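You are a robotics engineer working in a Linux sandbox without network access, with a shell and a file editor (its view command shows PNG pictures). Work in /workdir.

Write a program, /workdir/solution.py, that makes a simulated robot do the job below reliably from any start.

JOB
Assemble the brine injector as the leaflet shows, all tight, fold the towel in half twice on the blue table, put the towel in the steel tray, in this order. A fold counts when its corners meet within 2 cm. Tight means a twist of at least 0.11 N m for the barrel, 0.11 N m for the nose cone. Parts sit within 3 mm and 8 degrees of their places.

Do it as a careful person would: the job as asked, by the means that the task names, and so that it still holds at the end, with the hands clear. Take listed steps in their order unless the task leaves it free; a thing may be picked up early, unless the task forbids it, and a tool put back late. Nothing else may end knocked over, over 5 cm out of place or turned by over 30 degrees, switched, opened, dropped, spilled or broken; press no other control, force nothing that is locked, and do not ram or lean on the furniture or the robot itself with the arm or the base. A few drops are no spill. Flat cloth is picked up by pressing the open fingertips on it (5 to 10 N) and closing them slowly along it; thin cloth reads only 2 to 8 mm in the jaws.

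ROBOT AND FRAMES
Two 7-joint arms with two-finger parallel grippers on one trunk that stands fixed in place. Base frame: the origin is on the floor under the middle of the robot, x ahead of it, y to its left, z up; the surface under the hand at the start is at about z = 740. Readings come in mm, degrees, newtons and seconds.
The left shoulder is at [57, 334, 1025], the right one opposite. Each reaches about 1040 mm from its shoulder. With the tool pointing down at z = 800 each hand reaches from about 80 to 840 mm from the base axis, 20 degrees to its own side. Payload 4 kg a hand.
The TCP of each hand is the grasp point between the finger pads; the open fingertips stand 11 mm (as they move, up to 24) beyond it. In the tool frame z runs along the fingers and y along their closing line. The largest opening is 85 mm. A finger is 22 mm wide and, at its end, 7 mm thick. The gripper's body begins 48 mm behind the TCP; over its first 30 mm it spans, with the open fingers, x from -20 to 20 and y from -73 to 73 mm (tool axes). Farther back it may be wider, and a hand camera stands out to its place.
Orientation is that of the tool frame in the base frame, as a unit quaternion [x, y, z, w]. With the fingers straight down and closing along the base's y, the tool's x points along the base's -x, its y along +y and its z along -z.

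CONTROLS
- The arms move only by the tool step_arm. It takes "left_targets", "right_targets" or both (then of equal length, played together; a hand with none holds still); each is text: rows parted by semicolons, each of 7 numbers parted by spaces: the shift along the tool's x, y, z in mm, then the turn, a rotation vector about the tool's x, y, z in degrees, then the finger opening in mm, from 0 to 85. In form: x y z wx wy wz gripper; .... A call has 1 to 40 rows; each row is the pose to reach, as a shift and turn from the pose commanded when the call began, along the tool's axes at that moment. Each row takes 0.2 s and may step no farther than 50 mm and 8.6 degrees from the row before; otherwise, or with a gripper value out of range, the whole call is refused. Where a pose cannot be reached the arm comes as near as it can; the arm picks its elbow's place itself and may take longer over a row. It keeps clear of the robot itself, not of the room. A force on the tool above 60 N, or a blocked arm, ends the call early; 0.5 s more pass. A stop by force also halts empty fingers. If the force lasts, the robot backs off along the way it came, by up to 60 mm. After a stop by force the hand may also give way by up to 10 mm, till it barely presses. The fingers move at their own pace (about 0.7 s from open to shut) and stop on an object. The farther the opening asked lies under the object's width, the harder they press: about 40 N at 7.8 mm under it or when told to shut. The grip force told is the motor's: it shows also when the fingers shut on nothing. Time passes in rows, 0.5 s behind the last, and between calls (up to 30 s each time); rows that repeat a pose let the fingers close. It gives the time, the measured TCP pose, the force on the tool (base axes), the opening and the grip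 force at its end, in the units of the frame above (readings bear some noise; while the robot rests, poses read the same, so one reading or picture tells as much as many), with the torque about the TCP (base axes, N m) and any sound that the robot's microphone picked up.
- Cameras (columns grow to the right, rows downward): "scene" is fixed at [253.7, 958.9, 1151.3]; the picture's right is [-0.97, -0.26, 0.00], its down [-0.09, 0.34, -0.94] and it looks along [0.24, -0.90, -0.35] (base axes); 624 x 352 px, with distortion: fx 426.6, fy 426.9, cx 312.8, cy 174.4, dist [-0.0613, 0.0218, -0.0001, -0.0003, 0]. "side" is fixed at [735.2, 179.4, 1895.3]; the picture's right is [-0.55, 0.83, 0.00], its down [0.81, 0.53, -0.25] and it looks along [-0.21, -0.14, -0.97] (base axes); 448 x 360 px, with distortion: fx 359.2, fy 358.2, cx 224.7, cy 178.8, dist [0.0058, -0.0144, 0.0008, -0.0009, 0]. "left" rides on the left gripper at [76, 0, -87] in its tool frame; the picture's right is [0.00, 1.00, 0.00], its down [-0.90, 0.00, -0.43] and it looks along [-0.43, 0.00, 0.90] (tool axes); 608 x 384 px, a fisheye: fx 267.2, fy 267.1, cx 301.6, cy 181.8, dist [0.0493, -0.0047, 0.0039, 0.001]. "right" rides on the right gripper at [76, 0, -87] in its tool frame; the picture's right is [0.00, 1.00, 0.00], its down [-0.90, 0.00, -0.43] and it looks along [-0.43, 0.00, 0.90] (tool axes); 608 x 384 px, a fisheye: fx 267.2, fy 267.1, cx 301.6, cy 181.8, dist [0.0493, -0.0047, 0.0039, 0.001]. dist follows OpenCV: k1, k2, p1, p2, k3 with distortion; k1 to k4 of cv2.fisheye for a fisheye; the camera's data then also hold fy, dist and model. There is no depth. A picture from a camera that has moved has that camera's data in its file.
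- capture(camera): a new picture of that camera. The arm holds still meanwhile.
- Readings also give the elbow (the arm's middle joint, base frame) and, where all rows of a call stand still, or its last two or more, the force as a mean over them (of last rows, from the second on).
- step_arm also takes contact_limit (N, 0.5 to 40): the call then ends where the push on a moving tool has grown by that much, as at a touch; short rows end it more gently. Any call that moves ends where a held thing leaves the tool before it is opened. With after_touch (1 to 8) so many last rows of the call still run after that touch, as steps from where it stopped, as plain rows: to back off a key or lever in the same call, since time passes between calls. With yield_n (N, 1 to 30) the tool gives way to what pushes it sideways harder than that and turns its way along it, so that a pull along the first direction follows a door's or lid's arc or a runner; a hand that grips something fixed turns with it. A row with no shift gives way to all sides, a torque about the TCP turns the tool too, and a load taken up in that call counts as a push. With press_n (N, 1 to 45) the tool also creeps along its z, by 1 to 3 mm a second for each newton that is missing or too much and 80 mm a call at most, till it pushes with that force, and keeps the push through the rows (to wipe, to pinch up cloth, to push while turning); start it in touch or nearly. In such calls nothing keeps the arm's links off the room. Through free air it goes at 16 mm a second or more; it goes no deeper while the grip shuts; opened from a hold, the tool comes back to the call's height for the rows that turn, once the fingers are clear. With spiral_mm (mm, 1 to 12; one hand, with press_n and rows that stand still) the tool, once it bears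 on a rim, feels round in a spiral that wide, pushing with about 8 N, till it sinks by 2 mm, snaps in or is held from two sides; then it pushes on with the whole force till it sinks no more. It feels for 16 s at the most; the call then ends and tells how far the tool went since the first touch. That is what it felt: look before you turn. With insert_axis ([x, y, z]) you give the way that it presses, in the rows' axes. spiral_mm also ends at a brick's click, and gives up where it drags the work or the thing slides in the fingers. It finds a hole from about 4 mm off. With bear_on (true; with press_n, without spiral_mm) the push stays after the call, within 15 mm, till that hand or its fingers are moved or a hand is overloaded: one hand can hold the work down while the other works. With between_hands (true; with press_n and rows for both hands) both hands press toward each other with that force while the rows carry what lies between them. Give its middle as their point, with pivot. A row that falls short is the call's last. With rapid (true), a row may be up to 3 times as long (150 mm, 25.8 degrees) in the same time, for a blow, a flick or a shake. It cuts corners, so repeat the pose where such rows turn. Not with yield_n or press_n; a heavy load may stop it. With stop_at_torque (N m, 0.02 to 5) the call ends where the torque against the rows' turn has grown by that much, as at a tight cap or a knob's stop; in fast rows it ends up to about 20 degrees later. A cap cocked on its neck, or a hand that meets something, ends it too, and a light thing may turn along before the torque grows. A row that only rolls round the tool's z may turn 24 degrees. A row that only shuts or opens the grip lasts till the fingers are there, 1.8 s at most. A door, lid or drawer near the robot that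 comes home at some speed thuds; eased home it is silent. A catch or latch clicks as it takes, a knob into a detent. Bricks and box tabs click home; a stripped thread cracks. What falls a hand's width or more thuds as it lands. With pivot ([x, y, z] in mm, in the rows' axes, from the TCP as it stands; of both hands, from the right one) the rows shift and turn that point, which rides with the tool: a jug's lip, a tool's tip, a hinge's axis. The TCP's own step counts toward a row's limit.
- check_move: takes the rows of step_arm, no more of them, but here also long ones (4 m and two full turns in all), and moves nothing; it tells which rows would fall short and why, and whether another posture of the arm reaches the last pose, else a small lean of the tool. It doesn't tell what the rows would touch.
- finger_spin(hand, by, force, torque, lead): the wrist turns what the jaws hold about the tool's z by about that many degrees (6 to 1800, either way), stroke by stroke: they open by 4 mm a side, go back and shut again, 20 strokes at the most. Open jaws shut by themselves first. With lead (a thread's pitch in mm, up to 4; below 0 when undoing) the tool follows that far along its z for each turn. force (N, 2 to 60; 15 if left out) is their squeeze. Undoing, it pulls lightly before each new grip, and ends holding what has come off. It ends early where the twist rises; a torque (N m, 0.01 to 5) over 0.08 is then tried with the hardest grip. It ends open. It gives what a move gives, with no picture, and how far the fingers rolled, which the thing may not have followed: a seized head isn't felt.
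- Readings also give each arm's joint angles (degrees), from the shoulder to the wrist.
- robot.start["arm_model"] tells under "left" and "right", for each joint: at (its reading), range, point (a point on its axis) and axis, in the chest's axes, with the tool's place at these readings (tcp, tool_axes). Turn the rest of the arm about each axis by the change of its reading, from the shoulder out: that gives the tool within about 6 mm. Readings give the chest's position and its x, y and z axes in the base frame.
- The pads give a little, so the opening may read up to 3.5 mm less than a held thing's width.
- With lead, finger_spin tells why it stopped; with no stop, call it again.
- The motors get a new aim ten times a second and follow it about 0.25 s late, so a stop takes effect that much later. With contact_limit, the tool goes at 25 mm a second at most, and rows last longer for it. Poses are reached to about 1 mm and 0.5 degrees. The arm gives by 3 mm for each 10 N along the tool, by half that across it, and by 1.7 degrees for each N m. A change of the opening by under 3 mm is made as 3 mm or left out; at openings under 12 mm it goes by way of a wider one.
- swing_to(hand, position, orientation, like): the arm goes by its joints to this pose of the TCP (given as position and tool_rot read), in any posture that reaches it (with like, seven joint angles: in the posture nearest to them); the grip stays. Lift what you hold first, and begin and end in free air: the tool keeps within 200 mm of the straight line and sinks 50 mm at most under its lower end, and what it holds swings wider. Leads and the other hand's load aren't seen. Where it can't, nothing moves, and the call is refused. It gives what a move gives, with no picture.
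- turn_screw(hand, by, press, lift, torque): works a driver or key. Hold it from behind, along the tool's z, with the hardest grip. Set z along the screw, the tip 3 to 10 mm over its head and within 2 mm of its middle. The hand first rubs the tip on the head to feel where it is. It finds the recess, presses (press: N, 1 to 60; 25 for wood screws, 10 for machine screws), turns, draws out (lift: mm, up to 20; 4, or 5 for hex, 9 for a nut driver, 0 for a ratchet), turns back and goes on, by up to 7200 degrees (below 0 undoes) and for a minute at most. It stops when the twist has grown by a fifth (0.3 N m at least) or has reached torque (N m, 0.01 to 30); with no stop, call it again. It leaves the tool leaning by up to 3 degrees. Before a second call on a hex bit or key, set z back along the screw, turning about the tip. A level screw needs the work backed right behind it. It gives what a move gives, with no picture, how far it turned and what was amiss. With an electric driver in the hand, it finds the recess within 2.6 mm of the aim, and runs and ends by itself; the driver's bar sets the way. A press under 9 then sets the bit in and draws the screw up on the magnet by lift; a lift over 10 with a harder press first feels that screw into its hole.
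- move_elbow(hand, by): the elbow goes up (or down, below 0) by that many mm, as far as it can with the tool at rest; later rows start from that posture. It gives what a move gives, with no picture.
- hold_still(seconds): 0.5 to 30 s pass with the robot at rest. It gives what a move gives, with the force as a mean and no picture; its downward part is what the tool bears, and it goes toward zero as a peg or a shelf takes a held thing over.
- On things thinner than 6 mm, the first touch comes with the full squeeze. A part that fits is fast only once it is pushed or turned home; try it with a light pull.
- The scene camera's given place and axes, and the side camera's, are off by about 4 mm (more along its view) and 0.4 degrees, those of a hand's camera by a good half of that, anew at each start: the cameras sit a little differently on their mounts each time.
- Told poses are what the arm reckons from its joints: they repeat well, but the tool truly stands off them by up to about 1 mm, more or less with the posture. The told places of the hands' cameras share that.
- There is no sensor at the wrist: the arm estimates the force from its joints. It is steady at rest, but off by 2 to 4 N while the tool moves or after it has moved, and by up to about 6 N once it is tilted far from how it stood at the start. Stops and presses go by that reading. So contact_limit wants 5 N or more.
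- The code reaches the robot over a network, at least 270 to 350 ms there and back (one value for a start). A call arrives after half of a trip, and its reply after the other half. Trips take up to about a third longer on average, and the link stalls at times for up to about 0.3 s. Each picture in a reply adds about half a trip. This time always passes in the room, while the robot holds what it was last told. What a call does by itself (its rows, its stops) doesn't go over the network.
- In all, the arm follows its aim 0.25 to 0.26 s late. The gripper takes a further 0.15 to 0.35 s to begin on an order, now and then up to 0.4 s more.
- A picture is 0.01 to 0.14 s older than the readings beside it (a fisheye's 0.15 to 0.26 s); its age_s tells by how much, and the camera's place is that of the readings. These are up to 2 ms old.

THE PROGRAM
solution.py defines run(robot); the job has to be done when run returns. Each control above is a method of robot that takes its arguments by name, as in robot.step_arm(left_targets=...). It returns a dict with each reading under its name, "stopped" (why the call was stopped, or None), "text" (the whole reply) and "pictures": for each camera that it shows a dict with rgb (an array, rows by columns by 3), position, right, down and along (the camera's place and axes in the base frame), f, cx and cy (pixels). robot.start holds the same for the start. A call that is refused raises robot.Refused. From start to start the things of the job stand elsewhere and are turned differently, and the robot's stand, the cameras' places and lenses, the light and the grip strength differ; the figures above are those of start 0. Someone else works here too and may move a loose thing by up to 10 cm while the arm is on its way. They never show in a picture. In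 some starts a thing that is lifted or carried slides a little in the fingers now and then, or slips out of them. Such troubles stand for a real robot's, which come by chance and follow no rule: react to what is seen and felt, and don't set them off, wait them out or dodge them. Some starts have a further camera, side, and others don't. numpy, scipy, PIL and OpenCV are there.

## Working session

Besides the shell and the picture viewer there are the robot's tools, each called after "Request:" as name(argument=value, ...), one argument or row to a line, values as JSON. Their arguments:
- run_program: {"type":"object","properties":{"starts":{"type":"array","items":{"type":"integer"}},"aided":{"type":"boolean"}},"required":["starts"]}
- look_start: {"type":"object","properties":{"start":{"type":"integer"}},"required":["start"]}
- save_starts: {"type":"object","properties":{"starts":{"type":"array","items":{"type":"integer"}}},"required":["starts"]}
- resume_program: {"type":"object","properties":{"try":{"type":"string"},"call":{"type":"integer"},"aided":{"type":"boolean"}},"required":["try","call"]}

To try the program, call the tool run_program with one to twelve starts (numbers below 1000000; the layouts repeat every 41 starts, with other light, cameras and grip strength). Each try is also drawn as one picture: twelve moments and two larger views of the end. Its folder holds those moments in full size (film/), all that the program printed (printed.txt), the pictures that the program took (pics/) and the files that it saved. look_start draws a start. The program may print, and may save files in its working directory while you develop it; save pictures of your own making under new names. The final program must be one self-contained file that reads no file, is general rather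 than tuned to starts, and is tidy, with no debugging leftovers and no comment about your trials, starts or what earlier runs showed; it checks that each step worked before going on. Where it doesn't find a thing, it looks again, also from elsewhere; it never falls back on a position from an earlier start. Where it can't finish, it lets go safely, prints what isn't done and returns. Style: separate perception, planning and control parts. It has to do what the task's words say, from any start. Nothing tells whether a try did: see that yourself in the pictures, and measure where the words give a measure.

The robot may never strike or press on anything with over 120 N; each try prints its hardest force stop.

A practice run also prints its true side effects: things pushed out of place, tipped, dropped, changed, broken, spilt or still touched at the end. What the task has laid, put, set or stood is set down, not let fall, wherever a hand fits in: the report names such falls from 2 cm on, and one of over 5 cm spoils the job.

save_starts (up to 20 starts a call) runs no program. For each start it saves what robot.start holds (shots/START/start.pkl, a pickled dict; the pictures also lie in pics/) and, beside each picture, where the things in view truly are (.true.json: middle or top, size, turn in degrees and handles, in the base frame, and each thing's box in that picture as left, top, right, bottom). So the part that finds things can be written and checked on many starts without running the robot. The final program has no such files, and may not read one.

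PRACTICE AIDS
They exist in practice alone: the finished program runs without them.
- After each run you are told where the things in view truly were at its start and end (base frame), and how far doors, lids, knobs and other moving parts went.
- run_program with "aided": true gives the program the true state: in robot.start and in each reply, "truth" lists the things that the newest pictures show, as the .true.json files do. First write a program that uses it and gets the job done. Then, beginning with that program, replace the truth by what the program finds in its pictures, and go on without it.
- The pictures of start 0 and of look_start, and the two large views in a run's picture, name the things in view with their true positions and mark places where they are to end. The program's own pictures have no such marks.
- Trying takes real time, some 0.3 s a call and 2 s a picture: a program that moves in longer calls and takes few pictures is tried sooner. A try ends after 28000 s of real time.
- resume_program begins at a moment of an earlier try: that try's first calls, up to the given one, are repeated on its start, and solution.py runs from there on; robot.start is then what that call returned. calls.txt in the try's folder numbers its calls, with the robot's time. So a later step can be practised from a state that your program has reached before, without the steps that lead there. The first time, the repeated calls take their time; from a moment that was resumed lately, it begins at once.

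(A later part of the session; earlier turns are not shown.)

```bash
cd /workdir && cat src/g_towel.py; cat tmp/fk3.py; cat tools/par.sh; sed -n 1,200p tools/fake.py | cut -c1-200
```

```text
# ---------------------------------------------------------------------------
# Perception: the towel
# ---------------------------------------------------------------------------

TOWEL, STRIPES = vec(350, 290), np.array([9, 8])
CELL = TOWEL / STRIPES


def squares_of(crossings, red_at):
    """The squares of the check, as indices of four crossings anticlockwise."""
    links = {i: [] for i in range(len(crossings))}
    for i, j in spatial.cKDTree(crossings).query_pairs(49):
        if norm(crossings[i] - crossings[j]) > 24 and red_at(np.linspace(crossings[i], crossings[j], 9)[None]).min() > 0.45:
            links[i].append(j)
            links[j].append(i)
    squares = []
    for a, near in links.items():
        for b, d in itertools.permutations(near, 2):
            for c in set(links[b]) & set(links[d]) - {a}:
                p, q, r, s = crossings[[a, b, c, d]]
                if np.cross(q - p, s - p)[2] > 0.8 * norm(q - p) * norm(s - p) and norm(p + r - q - s) < 9:
                    squares.append((a, b, c, d))
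    return squares


def patches_of(squares):
    """Group squares that share sides. Each patch gives its crossings' indices, and its squares, by complex place."""
    beside, patches = {square[:2]: square for square in squares}, []
    while beside:
        a, b = next(iter(beside))
        nodes, cells, sides = {0j: a, 1 + 0j: b}, set(), [(0j, 1 + 0j)]
        for p, q in sides:
            square = beside.pop((nodes[p], nodes[q]), ())
            places = (p, q, q + 1j * (q - p), p + 1j * (q - p))
            if square and all(nodes[place] == i if place in nodes else i not in nodes.values() for place, i in zip(places, square)):
                nodes.update(zip(places, square))
                cells.add(sum(places) / 4)
                for k in range(4):
                    beside.pop((square[k - 1], square[k]), None)
                    sides.append((places[k], places[k - 1]))
        patches.append((nodes, cells))
    return sorted(patches, key=lambda patch: -len(patch[1]))


class Weave:
    """A patch of the towel that lies open. Places count stripes from the patch's first, along the towel's length and width."""

    def __init__(self, outline, crossings, nodes, cells):
        self.points = crossings[list(nodes.values())]
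        places, cells = (np.array([(z.real, z.imag) for z in group]) for group in (nodes, cells))
        self.places, self.cells = places - places.min(0), cells - places.min(0)
        pitches = [np.percentile([norm(crossings[nodes[z + step]] - crossings[i]) for z, i in nodes.items() if z + step in nodes], 65)
                   for step in (1, 1j)]
        if np.argmax(pitches + 99 * (self.places.max(0) >= STRIPES[1])):
            self.places, self.cells = self.places[:, ::-1], self.cells[:, ::-1]
        self.last = self.places.max(0)
        self.hems = np.array([[self.hem_share(outline, axis, end) for end in (0, 1)] for axis in (0, 1)])

    def frame(self, place):
        """Rows: the point at a place, and the steps from there to the next stripes."""
        offsets = self.places - place
        weights = np.exp(-0.5 * (offsets ** 2).sum(1, keepdims=True) / 0.8) + 1e-3
        return np.linalg.lstsq(weights * np.pad(offsets, ((0, 0), (1, 0)), constant_values=1), weights * self.points, rcond=None)[0]

    def hem_share(self, outline, axis, end):
        """Along how much of its whole length the first or last stripe has the cloth's edge half a square beyond it."""
        frames = np.array([self.frame(place) for place in self.places[self.places[:, axis] == end * self.last[axis]]])
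        probes = frames[:, None, 0] + (2 * end - 1) * vec(0.28, 0.72, 1.0)[:, None] * frames[:, None, 1 + axis]
        cloth = outline.value("cloth", probes) > 0.5
        return (cloth[:, 0] & ~cloth[:, 1:].any(1) & outline.in_view(probes)[:, 1]).sum() / STRIPES[1 - axis]

    def strips(self, axis):
        """Each row of squares that runs along an axis, as its place across and its first and last stripe."""
        rows = [self.cells[self.cells[:, 1 - axis] == across, axis] for across in np.arange(0.5, self.last[1 - axis])]
        return [(across + 0.5, row.min() - 0.5, row.max() + 0.5) for across, row in enumerate(rows)]


class Outline:
    """The towel in one view, laid on the table's plane: its edge, run through anticlockwise, and its open patches."""

    STEP = 1.5

    def __init__(self, view, things, centre, reach=330.0):
        self.view, self.level = view, TABLE_Z + 2
        self.points, self.weaves, self.area = np.zeros((0, 3)), [], 0.0
        grid = np.stack(np.meshgrid(*[np.arange(-reach, reach, self.STEP)] * 2, [0], indexing="ij"), -1)[:, :, 0]
        grid += vec(*centre[:2], self.level)
        others = [body for name, body in things.items() if name not in ("table", "table top", "towel", "tray")]
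        self.open = np.float32(view.without(*others).open_to_view & ~view.silhouette(others, 1))
        self.top = things["table top"]
        stripes, white = self.value("stripe", grid), self.value("white", grid)
        before_tray = sample(np.float32(view.silhouette([things["tray"]], 5)), view.project(grid)) > 0
        cloth = np.where(before_tray, cv2.morphologyEx(stripes, cv2.MORPH_CLOSE, disc(18)),
                         cv2.GaussianBlur(self.value("cloth", grid), (0, 0), 1.0)) > 0.5
        cloth = cv2.morphologyEx(np.uint8(cloth & self.in_view(grid)), cv2.MORPH_OPEN, disc(2))
        count, labels = cv2.connectedComponents(cloth)
        striped = ndimage.sum(np.minimum(*(cv2.blur(layer, (17, 17)) for layer in (stripes, white))), labels, range(count))
        if count < 2 or striped[1:].max() < 150:
            return
        towel = labels == 1 + striped[1:].argmax()
        contour = max(cv2.findContours(np.uint8(towel), cv2.RETR_EXTERNAL, cv2.CHAIN_APPROX_NONE)[0], key=len)
        self.area = cv2.contourArea(contour) * self.STEP ** 2
        self.trace(grid[contour[:, 0, 1], contour[:, 0, 0]])
        blurred = cv2.GaussianBlur(stripes, (0, 0), 3.2)
        crossings = grid[ndimage.binary_dilation(towel, disc(3)) & (blurred == ndimage.maximum_filter(blurred, 11)) & (blurred > 0.45)]
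        patches = patches_of(squares_of(crossings, functools.partial(self.value, "stripe")))
        self.weaves = [Weave(self, crossings, *patch) for patch in patches[:3]]

    def value(self, colour, points):
        return sample(self.view.likeness(colour), self.view.project(points))

    def in_view(self, points):
        on_top = (np.abs(self.top.pose.inverse() @ points) < TABLE_TOP.vertices.max(0) - [5, 5, -99]).all(-1)
        return on_top & (sample(self.open, self.view.project(points)) > 0.9)

    def trace(self, ring):
        """Lay evenly spaced points on the edge of the cloth."""
        ring = ring[::-1] if np.cross(ring, np.roll(ring, -1, 0))[:, 2].sum() < 0 else ring
        for settle in (True, False):
            ring = ndimage.gaussian_filter1d(ring, 1.5, axis=0, mode="wrap")
            run = np.append(0, np.cumsum(np.linalg.norm(np.roll(ring, -1, 0) - ring, axis=1)))
            ring = np.stack([np.interp(np.arange(0, run[-1], self.STEP), run, np.append(k, k[0])) for k in ring.T], 1)
            self.normals = np.cross(units(ndimage.gaussian_filter1d(ring, 3, axis=0, order=1, mode="wrap")), Z)
            if settle:
                inside = self.value("cloth", ring[:, None] + self.normals[:, None] * np.linspace(-3.5, 3.5, 15)[:, None])
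                ring = ring + self.normals * (7.5 * inside.mean(1) - 3.75)[:, None]
        self.points = ring
        self.free = self.in_view(ring[:, None] + 7 * self.normals[:, None])[:, 0]

    def corners(self):
        """Bends of the edge that may be the towel's own corners, best first: (likeness, point, inward direction)."""
        local, middle, found = lattice(*[np.arange(4.0, 38, 2)] * 2), self.points.mean(0), []
        patterns = np.exp(-0.5 * (np.abs(local - lattice(*[(17, 20, 23)] * 2)[:, None]).min(-1) / 4.5) ** 2)
        patterns, reach = units(patterns - patterns.mean(1, keepdims=True)), np.linalg.norm(self.points - middle, axis=1).max()
        for i in np.flatnonzero(self.free)[::2]:
            sides = self.points[(i + np.outer((1, -1), range(4, 22))) % len(self.points)]
            ways, (first, second) = units(sides[:, 9:].mean(1) - sides[:, :9].mean(1)), sides.mean(1)
            if np.cross(*ways)[2] > 0.7:
                vertex = first + ways[0] * np.cross(second - first, ways[1])[2] / np.cross(*ways)[2]
                red = self.value("stripe", (vertex + local @ ways)[None])[0]
                likeness = (patterns @ unit(red - red.mean())).max() + 1.2 * (norm(self.points[i] - middle) / reach - 1)
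                found.append((likeness - norm(vertex - self.points[i]) / 40, self.points[i], unit(ways.sum(0))))
        found.sort(key=lambda corner: -corner[0])
        return [corner for k, corner in enumerate(found) if all(norm(corner[1] - better[1]) > 25 for better in found[:k])]

    def rectangle(self):
        """The rectangle that fits best: its pose (x along it), its length and width, and the outline's share on it."""
        yaw = np.angle(((self.normals[:, 0] + 1j * self.normals[:, 1]) ** 4).sum(), deg=True) / 4
        ways = np.array([heading(yaw + 90 * i) for i in range(4)])
        reaches = np.array([np.median(self.points[np.argsort(self.normals @ way)[-len(self.points) // 7:]] @ way) for way in ways])
        sizes, middle = reaches[:2] + reaches[2:], (reaches[:2] - reaches[2:]) / 2 @ ways[:2]
        share = (np.abs((self.points @ ways.T - reaches).max(1)) < 10).mean()
        return on_table(*middle[:2], yaw + 90 * sizes.argmax()), sizes.max(), sizes.min(), share

    def shows_fold(self, spine, depth):
        """Whether this is the outline of a towel that is neatly folded to these sizes."""
        _, length, width, share = self.rectangle()
        return np.abs(np.sort((spine, depth)) + 7 - (width, length)).max() < 14 and share > 0.8

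    def lies_in(self, tray):
        return (np.abs(tray.pose.inverse() @ self.points) < TRAY.vertices.max(0) + 3).all(1).mean() > 0.97

    def body(self, height):
        (x, y), sizes, yaw = cv2.minAreaRect(np.float32(self.points[:, :2]))
        return Body(Shape(Box(vec(*sizes, 0) / -2, vec(*sizes, 2 * height) / 2)), on_table(x, y, yaw))

    def likeness_near(self, point, view):
        """How well a later view agrees with this one round a point (1 at best), or None where it shows too little."""
        spots = vec(*point[:2], self.level) + lattice(*[np.arange(-51, 52, 3.0)] * 2, [0])[None]
        seen = self.in_view(spots) & (sample(np.float32(view.open_to_view), view.project(spots)) > 0.9)
        if seen.sum() < 150:
            return None

        def pattern(view, spots):
            layers = np.array([sample(view.likeness(colour), view.project(spots))[seen] for colour in ("stripe", "cloth")])
            return unit((layers - layers.mean(1, keepdims=True)).ravel())

        before = pattern(self.view, spots)
        return max(before @ pattern(view, spots + shift) for shift in lattice(*[(-6, -3, 0, 3, 6)] * 2, [0]))
exec(open('/workdir/tmp/fk2.py').read())
def pickle_dump(*a): pass
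pickle = type('P', (), {'dump': staticmethod(pickle_dump)})
def find_furniture(views):
    T = TRUTH; t = np.array(T['blue table']['top']); b = T['drying board']
    l = T.get('leaflet', {'yaw': -90, 'centre': t + [150, 80, 0]}); R = turn(Z, wrap(l['yaw'] + 90, 180))
    th = {'table top': Body(TABLE_TOP, Pose(t)), 'stand': Body(STAND, Pose(t + [-50, 245, 0]), colour='white'), 'board': Body(BOARD, on_table(*b['centre'][:2], b['yaw'] + 90)),
          'tray': Body(TRAY, on_table(*T['tray'].get('top', T['tray'].get('centre'))[:2], T['tray']['yaw'])), 'leaflet': Body(LEAFLET, Pose(vec(*l['centre'][:2], 740) - R @ vec(96, 0, 0), R @ LEAFLET_LEAN))}
    CLOTH.update(pose=on_table(*T['towel']['centre'][:2], 37 * SEED), size=(230, 220), cut=(-10, -120)[SEED % 2]); CLOTH['tray'] = th['tray']
    return {n: (b, 1) for n, b in th.items()}
def find_tray(views): return CLOTH['tray'], 1
def camera_mount(*a): return Pose(np.zeros(3))
def refine(body, *a, **k): return body, 1
def find_towel(*a): return heap_round(np.array(TRUTH['towel']['centre']) + 95 * Lathe.CIRCLE, 55)
def search(part, *a): return true_body(part.name), 0.9
def recognise(part, views, spot, things, reach): return things[part.name], 0.9
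class Evidence:
    def __init__(self, view, part, things): self.part = part
def match(*a): return 0.9
Scout.mind_board = lambda self, view: True
class StandViews:
    known = []
    def __init__(self, views, things, part, pose): self.things, self.part = things, part
    def mouth(self): return self.things['stand'].pose @ vec(self.part.place, 0, self.part.entry)
    def held(self, pose, tool): return self.part.at(pose), 0.9
    def seated(self, pose): return self.part.at(pose), 0.9
_take, _bring, _release, _press = Assembly.take, Assembly.bring, Assembly.release, Assembly.press
def take(self, step): self.rig.robot.robot.grip = step.pick.hold.width; self.part = step.part; return _take(self, step)
def release(self, arm, access): _release(self, arm, access); self.rig.robot.robot.grip = 2.5
def bring(self, pose, step, limit=6):
    low = TABLE_Z + self.part.seat + 1 - pose.p[2]
    _bring(self, pose.shifted(max(low, 0) * Z), step, limit); return low > 0
def press(self, clicks): self.rig.clicks += (SEED % 2 == 0 or not self.hand.load)
Assembly.take, Assembly.bring, Assembly.release, Assembly.press = take, bring, release, press
#!/bin/bash
# par.sh script starts... : run on two cores
S=$1; shift; export OMP_NUM_THREADS=1 OPENBLAS_NUM_THREADS=1
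printf '%s\n' "$@" | xargs -P2 -n1 python $S
"""Kinematic stand-in for the robot: catches coding errors before a real try."""
import sys,pickle,json,glob,os,copy,time
import numpy as np
from scipy.spatial.transform import Rotation
sys.path.insert(0,'/workdir/tools')
from truth import truth
class Refused(Exception): pass
class Fake:
    Refused=Refused; grip=2.5; spins=0
    def __init__(self,s,G):
        self.G=G; self.start=pickle.load(open(f'/workdir/shots/{s}/start.pkl','rb')); self.start['truth']=list(truth(s).values())
        self.r={k:v for k,v in self.start.items() if k not in('pictures','truth')}; self.r['stopped']=None; self.r['text']=''
        self.K={n:G['Kinematics'](self.start,n) for n in('left','right')}
    def pose(self,n): return self.G['Pose'](self.r[n+'_position'],Rotation.from_quat(self.r[n+'_tool_rot']).as_matrix())
    def swing_to(self,hand,position,orientation,like):
        self.r=dict(self.r); self.r['t']+=1.3+np.abs(np.array(like)-self.r[hand+'_joint angles']).max()/20
        self.r[hand+'_position']=position; self.r[hand+'_tool_rot']=orientation; self.r[hand+'_joint angles']=like; return self.r
    def step_arm(self,**kw):
        self.r=dict(self.r)
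        for n in('left','right'):
            if n+'_targets' in kw:
                rows=np.array([[float(x) for x in r.split()] for r in kw[n+'_targets'].split(';')]); assert len(rows)<=40
                Ps=[self.G['Pose'](np.zeros(3))]+[self.G['Pose'](r[:3],self.G['from_rotvec'](r[3:6])) for r in rows]
                g=np.max([a.gap(b) for a,b in zip(Ps,Ps[1:])],axis=0)
                if g[0]>50 or g[1]>8.6: print('FAKE: row too long',g); raise Refused('row')
                for r_ in Ps[1:-1]:
                    q,c=self.K[n].postures([self.pose(n)@r_]); c=c[0]+np.abs(q[0]-self.r[n+'_joint angles']).max(-1)/3
                    if np.isfinite(c.min()): self.r[n+'_joint angles']=q[0,c.argmin()].tolist()
                P=self.pose(n)@self.G['Pose'](rows[-1,:3],self.G['from_rotvec'](rows[-1,3:6]))
                self.r[n+'_position']=P.p.tolist(); self.r[n+'_tool_rot']=Rotation.from_matrix(P.R).as_quat().tolist(); self.r[n+'_gripper_width']=max(rows[-1,6],self.grip if n=='left' else 2.5)
                q,c=self.K[n].postures([P]); c=c[0]+np.abs(q[0]-self.r[n+'_joint angles']).max(-1)/3
                if np.isinf(c.min()): print('FAKE: out of reach',n,P.p)
                else: self.r[n+'_joint angles']=q[0,c.argmin()].tolist()
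        self.r['t']+=1.0+0.2*len(rows); return self.r
    def check_move(self,**kw): return {'text':'every row is in reach','stopped':None}
    def hold_still(self,**kw): return self.r
    def finger_spin(self,**kw):
        self.spins+=1; r=dict(self.r); r['t']+=65 if self.spins%2 else 5; self.r=dict(r); r.update({'stopped':'twist','text':'fingers rolled: %d'%(690 if self.spins%2 else 2)}); return r
    def capture(self,camera):
        pic=dict(self.start['pictures'][camera]); G=self.G
        if camera in('left','right'):
            C=self.pose(camera)@G['CAMERA']; pic.update(position=C.p,right=C.R[:,0],down=C.R[:,1],along=C.R[:,2])
            if 'render' in G: pic['rgb']=G['render'](pic,self)
        return {'pictures':{camera:pic},'stopped':None,'text':''}
if __name__=='__main__':
    d='/workdir/tmp/fake/'+sys.argv[1]; os.makedirs(d,exist_ok=True); os.chdir(d)
    for s in sys.argv[1:]:
        for f in glob.glob('*.pkl'): os.remove(f)
        G={}; exec(compile(open(os.environ.get('SOL','/workdir/solution.py')).read(),'solution.py','exec'),G); t=time.time()
        F=Fake(int(s),G); G['SEED']=int(s); G['run'](F); print(s,'sim %.0f cpu %.1f'%(F.r['t'],time.time()-t),'swings',open('log.txt').read().count('swing_to'),[l.strip() for l in open('log.txt') if l
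```

```bash
cd /workdir && cat tmp/al2.py | cut -c1-240; grep -h "^SEEN \(return spring\|barrel\|plunger\)" runs/010*/log.txt runs/011*/log.txt | cut -c1-200
```

```text
import sys; sys.path.insert(0,'tools')
from common import *
SH={'table':TABLE.shape,'table top':TABLE_TOP,'stand':STAND,'board':BOARD,'tray':TRAY,'leaflet':LEAFLET,'pegs':BOARD_PEGS}
def things_of(v):
    th={k:(PART[k].at(Pose(*p)) if k in PART else Body(SH[k],Pose(*p),colour={'stand':'white'}.get(k))) for k,p in v.data['things'].items() if k in SH or k in PART}
    return th
def samples(name,runs=(10,11,13,14,15,16)):
    for r in runs:
        for s in runstarts(r):
            fs=files(r,s,name+' align')
            for a,b in zip(fs,fs[1:]):
                if '_left_' in a and '_right_' in b:
                    V=[loadv(a),loadv(b)]
                    if V[0].data['loads']['left'] is not None: yield '%d:%d %s'%(r,s,os.path.basename(a)[1:4]),V
if __name__=='__main__':
  for name in sys.argv[1:]:
    part=PART[name]
    for tag,V in samples(name):
        T=tool(V[0],'left'); pose=T@Pose(*V[0].data['loads']['left']); th=things_of(V[0]); t=V[1].truth.get(name) or V[0].truth.get(name)
        if not t: continue
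        sv=StandViews(V,th,part,pose); b,sup=sv.held(pose,T); c=np.array(t['centre']); tilt=min(t['tilt'],180-t['tilt'])
        print(name[:6],tag,'hold tilt %3.0f'%angle_between(T.R[:,2],-Z),'true-prior',((c-pose@part.shape.middle)@T.R).round(1),'t%d'%tilt,'| est-true',((b.middle-c)@T.R).round(1),'t%.0f'%angle_between(b.axis,Z),'sup %.2f'%sup)
SEEN plunger [634.4 311.  809.4] [0. 0. 1.] scores 0.43 0.59 truth [634.0, 310.0, 809.0] t0 y-90 z[750.0, 869.0]
SEEN return spring [573.4 406.4 753.8] [0. 0. 1.] scores 0.67 0.72 truth [573.0, 406.0, 754.0] t0 y11 z[740.0, 768.0]
SEEN return spring [653.6 232.1 753.8] [-1.   0.   0.3] scores 0.34 0.38 truth [655.0, 234.0, 746.0] t90 y-98 z[737.0, 756.0]
SEEN return spring [656.2 233.9 746.3] [ 1.  -0.1 -0. ] scores 0.46 0.51 truth [655.0, 234.0, 746.0] t90 y-98 z[737.0, 756.0]
SEEN return spring [684.1 235.7 746.2] [ 1.  -0.2 -0. ] scores 0.53 0.64 truth [683.0, 237.0, 746.0] t90 y-98 z[737.0, 756.0]
SEEN return spring [617.3 236.6 746.3] [1.  0.3 0. ] scores 0.47 0.48 truth [613.0, 236.0, 746.0] t90 y105 z[737.0, 756.0]
SEEN return spring [614.4 237.1 746.3] [ 1.   0.3 -0. ] scores 0.41 0.42 truth [613.0, 236.0, 746.0] t90 y105 z[737.0, 756.0]
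SEEN return spring [614.3 237.  746.2] [ 1.   0.3 -0. ] scores 0.42 0.44 truth [613.0, 236.0, 746.0] t90 y105 z[737.0, 756.0]
SEEN return spring [614.2 236.7 746.2] [1.  0.3 0. ] scores 0.40 0.45 truth [613.0, 236.0, 746.0] t90 y105 z[737.0, 756.0]
SEEN return spring [614.4 236.7 746.3] [ 1.   0.3 -0. ] scores 0.40 0.40 truth [613.0, 236.0, 746.0] t90 y105 z[737.0, 756.0]
SEEN return spring [614.5 237.  746.3] [1.  0.3 0. ] scores 0.40 0.42 truth [613.0, 236.0, 746.0] t90 y105 z[737.0, 756.0]
SEEN return spring [614.3 236.7 746.2] [ 1.   0.3 -0. ] scores 0.43 0.46 truth [613.0, 236.0, 746.0] t90 y105 z[737.0, 756.0]
SEEN return spring [612.3 236.  746.3] [1.  0.2 0. ] scores 0.37 0.37 truth [613.0, 236.0, 746.0] t90 y105 z[737.0, 756.0]
SEEN plunger [614.6 320.  809.5] [-0. -0.  1.] scores 0.43 0.35 truth [615.0, 320.0, 809.0] t0 y-90 z[750.0, 869.0]
SEEN return spring [591.2 474.5 755.3] [0.  0.4 0.9] scores 0.56 0.35 truth [592.0, 478.0, 754.0] t0 y-116 z[740.0, 768.0]
SEEN return spring [593.4 476.9 752. ] [-0.1  0.1  1. ] scores 0.69 0.80 truth [592.0, 478.0, 754.0] t0 y-116 z[740.0, 768.0]
SEEN return spring [591.2 479.  753.9] [-0. -0.  1.] scores 0.49 0.36 truth [592.0, 478.0, 754.0] t0 y-116 z[740.0, 768.0]
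SEEN return spring [591.3 478.8 753.8] [ 0. -0.  1.] scores 0.59 0.58 truth [592.0, 478.0, 754.0] t0 y-116 z[740.0, 768.0]
SEEN barrel [432.7 418.3 757.7] [0.8 0.6 0. ] scores 0.52 0.42 truth [433.0, 419.0, 756.0] t90 y34 z[740.0, 773.0]
SEEN plunger [715.  319.9 808. ] [-0. -0.  1.] scores 0.52 0.51 truth [715.0, 320.0, 809.0] t0 y-90 z[750.0, 869.0]
SEEN return spring [719.3 454.2 753.3] [-0.   0.1  1. ] scores 0.49 0.37 truth [720.0, 455.0, 754.0] t0 y75 z[740.0, 768.0]
SEEN return spring [720.  454.6 754. ] [-0.  0.  1.] scores 0.51 0.45 truth [720.0, 455.0, 754.0] t0 y75 z[740.0, 768.0]
SEEN barrel [476.5 359.6 766.4] [ 0.9  0.4 -0. ] scores 0.51 0.44 truth [477.0, 359.0, 767.0] t90 y-65 z[744.0, 789.0]
SEEN barrel [553.  226.9 770.3] [-0.5 -0.8  0.2] scores 0.47 0.38 truth [552.0, 228.0, 768.0] t95 y0 z[746.0, 790.0]
SEEN plunger [606.5 325.4 808.4] [ 0. -0.  1.] scores 0.40 0.52 truth [604.0, 325.0, 809.0] t0 y-89 z[750.0, 869.0]
SEEN return spring [511.8 454.  752.9] [-0.  0.  1.] scores 0.56 0.61 truth [510.0, 453.0, 754.0] t0 y-161 z[740.0, 768.0]
SEEN barrel [408.6 467.5 757.3] [0. 1. 0.] scores 0.43 0.52 truth [408.0, 466.0, 757.0] t90 y-180 z[734.0, 779.0]
SEEN plunger [581.7 318.2 809.5] [ 0. -0.  1.] scores 0.57 0.55 truth [582.0, 318.0, 809.0] t0 y-86 z[750.0, 869.0]
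SEEN return spring [377.4 161.3 754. ] [-0. -0.  1.] scores 0.67 0.72 truth [378.0, 161.0, 754.0] t0 y-100 z[740.0, 768.0]
SEEN plunger [780.  336.2 809.6] [-0. -0.  1.] scores 0.50 0.51 truth [779.0, 337.0, 809.0] t0 y-88 z[750.0, 869.0]
SEEN return spring [839.7 386.4 754.6] [-0.1 -0.1  1. ] scores 0.66 0.58 truth [837.0, 386.0, 754.0] t0 y62 z[740.0, 768.0]
SEEN return spring [840.1 386.3 754.6] [-0.1 -0.   1. ] scores 0.71 0.68 truth [837.0, 386.0, 754.0] t0 y62 z[740.0, 768.0]
SEEN return spring [502.8 479.8 754. ] [0. 0. 1.] scores 0.59 0.57 truth [502.0, 479.0, 754.0] t0 y128 z[740.0, 768.0]
SEEN return spring [502.2 482.8 746.3] [ 0.  1. -0.] scores 0.52 0.53 truth [501.0, 481.0, 746.0] t90 y-179 z[737.0, 756.0]
SEEN return spring [501.3 483.1 753.3] [0.  0.8 0.6] scores 0.61 0.65 truth [501.0, 481.0, 746.0] t90 y-179 z[737.0, 756.0]
SEEN return spring [501.8 482.3 751.7] [-0.   0.8  0.6] scores 0.56 0.60 truth [501.0, 481.0, 746.0] t90 y-179 z[737.0, 756.0]
SEEN return spring [502.2 480.6 754.4] [0.  0.1 1. ] scores 0.51 0.46 truth [501.0, 481.0, 746.0] t90 y-164 z[737.0, 756.0]
SEEN return spring [501.5 480.6 748.9] [-0.1  1.   0.2] scores 0.42 0.46 truth [501.0, 481.0, 746.0] t90 y-164 z[737.0, 756.0]
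SEEN return spring [501.3 483.6 749. ] [-0.2  0.9  0.2] scores 0.41 0.61 truth [501.0, 481.0, 746.0] t90 y-164 z[737.0, 756.0]
SEEN return spring [686.3  24.4 754. ] [0. 0. 1.] scores -0.25 -0.20 truth [731.0, 143.0, 787.0] t76 y-147 z[774.0, 799.0]
SEEN return spring [734.9 270.8 746.3] [1.  0.2 0. ] scores -0.03 0.08 truth [731.0, 143.0, 787.0] t76 y-147 z[774.0, 799.0]
SEEN return spring [ 712.6 -223.5  761.6] [0.4 0.2 0.9] scores -0.02 0.09 truth [731.0, 143.0, 787.0] t76 y-147 z[774.0, 799.0]
SEEN plunger [614.6 320.  809.4] [-0. -0.  1.] scores 0.43 0.36 truth [615.0, 320.0, 809.0] t0 y-90 z[750.0, 869.0]
SEEN return spring [591.1 478.9 753.9] [ 0. -0.  1.] scores 0.58 0.63 truth [592.0, 478.0, 754.0] t0 y-116 z[740.0, 768.0]
SEEN barrel [432.4 418.8 758. ] [0.8 0.6 0. ] scores 0.54 0.50 truth [433.0, 419.0, 756.0] t90 y34 z[740.0, 773.0]
SEEN barrel [552.8 226.6 770.8] [ 0.5  0.8 -0.2] scores 0.44 0.33 truth [552.0, 228.0, 768.0] t95 y0 z[746.0, 790.0]
SEEN plunger [604.3 325.6 806.8] [-0. -0.  1.] scores 0.47 0.54 truth [604.0, 325.0, 809.0] t0 y-89 z[750.0, 869.0]
SEEN return spring [511.9 454.  754. ] [-0.  0.  1.] scores 0.51 0.50 truth [510.0, 453.0, 754.0] t0 y-161 z[740.0, 768.0]
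SEEN return spring [516.9 465.7 754. ] [ 0. -0.  1.] scores 0.52 0.50 truth [516.0, 465.0, 754.0] t0 y-155 z[740.0, 768.0]
SEEN barrel [415.7 466.7 757.7] [0. 1. 0.] scores 0.45 0.52 truth [415.0, 465.0, 757.0] t90 y180 z[737.0, 776.0]
SEEN barrel [415.4 466.7 756.9] [0. 1. 0.] scores 0.46 0.56 truth [415.0, 465.0, 757.0] t90 y180 z[737.0, 776.0]
SEEN barrel [425.  170.5 756.5] [0. 1. 0.] scores 0.44 0.32 truth [424.0, 170.0, 756.0] t90 y-180 z[737.0, 776.0]
SEEN barrel [425.  170.6 756.5] [0. 1. 0.] scores 0.44 0.31 truth [424.0, 170.0, 756.0] t90 y-180 z[737.0, 776.0]
SEEN plunger [662.3 264.  806.6] [ 0. -0.  1.] scores 0.51 0.67 truth [662.0, 263.0, 809.0] t0 y-92 z[750.0, 869.0]
SEEN return spring [432.  139.9 754.3] [-0.1 -0.   1. ] scores 0.67 0.65 truth [432.0, 139.0, 754.0] t0 y-161 z[740.0, 768.0]
SEEN return spring [521.  433.9 752.5] [ 0. -0.  1.] scores 0.43 0.53 truth [522.0, 432.0, 746.0] t90 y14 z[737.0, 756.0]
SEEN return spring [520.5 435.2 746.3] [0.1 1.  0. ] scores 0.26 0.32 truth [522.0, 432.0, 746.0] t90 y14 z[737.0, 756.0]
SEEN return spring [945.7 115.  746.3] [ 0.1  1.  -0. ] scores 0.45 0.45 truth [522.0, 432.0, 746.0] t90 y14 z[737.0, 756.0]
SEEN return spring [937.9 125.6 746.3] [ 1.  -0.1 -0. ] scores 0.41 0.42 truth [522.0, 432.0, 746.0] t90 y14 z[737.0, 756.0]
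SEEN return spring [944.3 114.7 746.3] [ 0.1  1.  -0. ] scores 0.43 0.44 truth [522.0, 432.0, 746.0] t90 y14 z[737.0, 756.0]
SEEN return spring [945.3 115.  746.3] [ 0.1  1.  -0. ] scores 0.46 0.46 truth [522.0, 432.0, 746.0] t90 y14 z[737.0, 756.0]
SEEN return spring [945.4 115.1 746.3] [ 0.1  1.  -0. ] scores 0.44 0.44 truth [522.0, 432.0, 746.0] t90 y14 z[737.0, 756.0]
SEEN return spring [945.4 115.4 746.3] [ 0.1  1.  -0. ] scores 0.46 0.46 truth [522.0, 432.0, 746.0] t90 y14 z[737.0, 756.0]
SEEN return spring [945.3 114.9 746.3] [ 0.1  1.  -0. ] scores 0.44 0.44 truth [522.0, 432.0, 746.0] t90 y14 z[737.0, 756.0]
SEEN return spring [945.3 114.8 746.3] [ 0.1  1.  -0. ] scores 0.45 0.45 truth [522.0, 432.0, 746.0] t90 y14 z[737.0, 756.0]
SEEN return spring [945.3 114.9 746.3] [ 0.1  1.  -0. ] scores 0.45 0.45 truth [522.0, 432.0, 746.0] t90 y14 z[737.0, 756.0]
SEEN return spring [945.3 115.2 746.3] [ 0.1  1.  -0. ] scores 0.46 0.45 truth [522.0, 432.0, 746.0] t90 y14 z[737.0, 756.0]
SEEN return spring [945.5 115.1 746.3] [ 0.1  1.  -0. ] scores 0.44 0.44 truth [522.0, 432.0, 746.0] t90 y14 z[737.0, 756.0]
SEEN return spring [945.2 115.7 746.3] [ 0.1  1.  -0. ] scores 0.45 0.44 truth [522.0, 432.0, 746.0] t90 y14 z[737.0, 756.0]
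SEEN plunger [778.8 335.8 809.5] [ 0. -0.  1.] scores 0.55 0.67 truth [779.0, 337.0, 809.0] t0 y-88 z[750.0, 869.0]
SEEN return spring [838.8 386.1 754.4] [-0. -0.  1.] scores 0.55 0.57 truth [837.0, 386.0, 754.0] t0 y62 z[740.0, 768.0]
SEEN return spring [839.9 385.  754.5] [-0.1  0.   1. ] scores 0.40 0.04 truth [837.0, 386.0, 754.0] t0 y62 z[740.0, 768.0]
SEEN return spring [839.  384.7 754.7] [-0.1  0.1  1. ] scores 0.51 0.21 truth [837.0, 386.0, 754.0] t0 y62 z[740.0, 768.0]
SEEN return spring [837.3 386.5 754.2] [-0. -0.  1.] scores 0.57 0.40 truth [837.0, 386.0, 754.0] t0 y62 z[740.0, 768.0]
SEEN return spring [501.8 480.  754.2] [0. 0. 1.] scores 0.55 0.49 truth [501.0, 479.0, 754.0] t0 y-5 z[740.0, 768.0]
SEEN return spring [502.5 470.8 754.2] [-0. -0.  1.] scores 0.63 0.62 truth [501.0, 469.0, 754.0] t0 y-22 z[740.0, 768.0]
SEEN return spring [502.2 470.1 754. ] [-0.  0.  1.] scores 0.60 0.56 truth [501.0, 469.0, 754.0] t0 y-22 z[740.0, 768.0]
SEEN barrel [591.8 293.2 766.5] [ 0.4 -0.9 -0. ] scores 0.59 0.68 truth [591.0, 292.0, 766.0] t90 y21 z[747.0, 786.0]
SEEN barrel [591.8 293.6 766.5] [-0.4  0.9  0. ] scores 0.57 0.65 truth [591.0, 292.0, 766.0] t90 y21 z[747.0, 786.0]
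```

```bash
cd /workdir && cat tmp/fk2.py | cut -c1-240; ls runs; cat exp/e8.py | sed -n 28,60p | cut -c200-700
```

```text
CLOTH={}
def render(pic,F):
    if not CLOTH: return pic["rgb"]
    v=View(pic); px=np.stack(np.meshgrid(np.arange(608),np.arange(384)),-1); P=v.on_level(px,742); q=CLOTH['pose'].inverse()@P; L,W=CLOTH['size']
    im=np.zeros((384,608,3))+v.table_colour; white=v.table_colour/TABLE_BLUE*0.85
    inside=(np.abs(q[...,0])<L/2)&(np.abs(q[...,1])<W/2)
    if CLOTH['cut']: inside&=(q[...,0]+q[...,1]<CLOTH['cut'])
    cell=CELL if CLOTH.get('long',L>W) else CELL[::-1]
    st=(np.abs((q[...,:2]+(L/2,W/2))%cell-cell/2)<4).any(-1)
    im[inside]=white; im[inside&st]=white*(0.85,0.3,0.3)
    return np.clip(im,0,255).astype(np.uint8)
_h=TowelWork.handle
def _handle(self,options,outline):
    n=len(self.folds)
    r=_h(self,options,outline)
    if r:
        span=norm(r.stages[-1][0].point-r.stages[-1][-1].point)
        size=(r.folded[1]+4,r.folded[0]+4) if r.folded else (self.folds[-1][1]+4,self.folds[-1][0]+4) if n else (290,350) if span>270 else (350,290)
        CLOTH.update(pose=on_table(*self.spot[:2],bearing(self.spine)),size=size,cut=0)
    return r
TowelWork.handle=_handle
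002_start11
003_start0
003_start10
003_start2
003_start8
004_start11
005_start0
005_start10
005_start12
005_start14
005_start16
005_start19
005_start2
005_start3
005_start4
005_start5
005_start7
005_start9
006_start0
006_start1
006_start17
007_start0
007_start1
007_start10
007_start12
007_start5
007_start7
010_start0
010_start1
010_start10
010_start12
010_start14
010_start16
010_start19
010_start2
010_start3
010_start5
010_start7
010_start9
011_start1
011_start12
011_start14
011_start16
011_start19
011_start2
011_start20
011_start4
011_start5
011_start7
011_start8
011_start9
012_start40





np.array([r.pick.hold.cost, r.pick.cost, r.place.cost]), 'open', r.pick.opening, r.place.opening, 'pick z', r.pick.tool.R[:, 2], 'place z', r.place.tool.R[:, 2])))))





se @ s.part.shape.middle)), rotvec(tool.R.T @ r[0].pose.R @ pose.R.T @ tool.R), 'off', s.mouth() - r[0].pose.p, 'known', [round(getattr(k, 'support', -1), 2) for k in s.known], 'cpu %.1f' % CPU[0], safe(tb, s.part.name)))








e)))

list()) for w in o.weaves[:2]], *safe(tw))



s[2][-1].point), 'drop %.0f' % (option.stages[4][0].point[2] - 752), 'lean %.0f' % option.stages[4][0].lean, 'front %.0f way %.0f' % (bearing(front_of(option.stages[0])), bearing(front_of(option.stages[-1]))), [(c.arm.name, round(float(c.cost), 1), c.poses[1].p.round().tolist(), round(angle_between(c.poses[1].R[:, 2], -Z))) for c in courses])
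```

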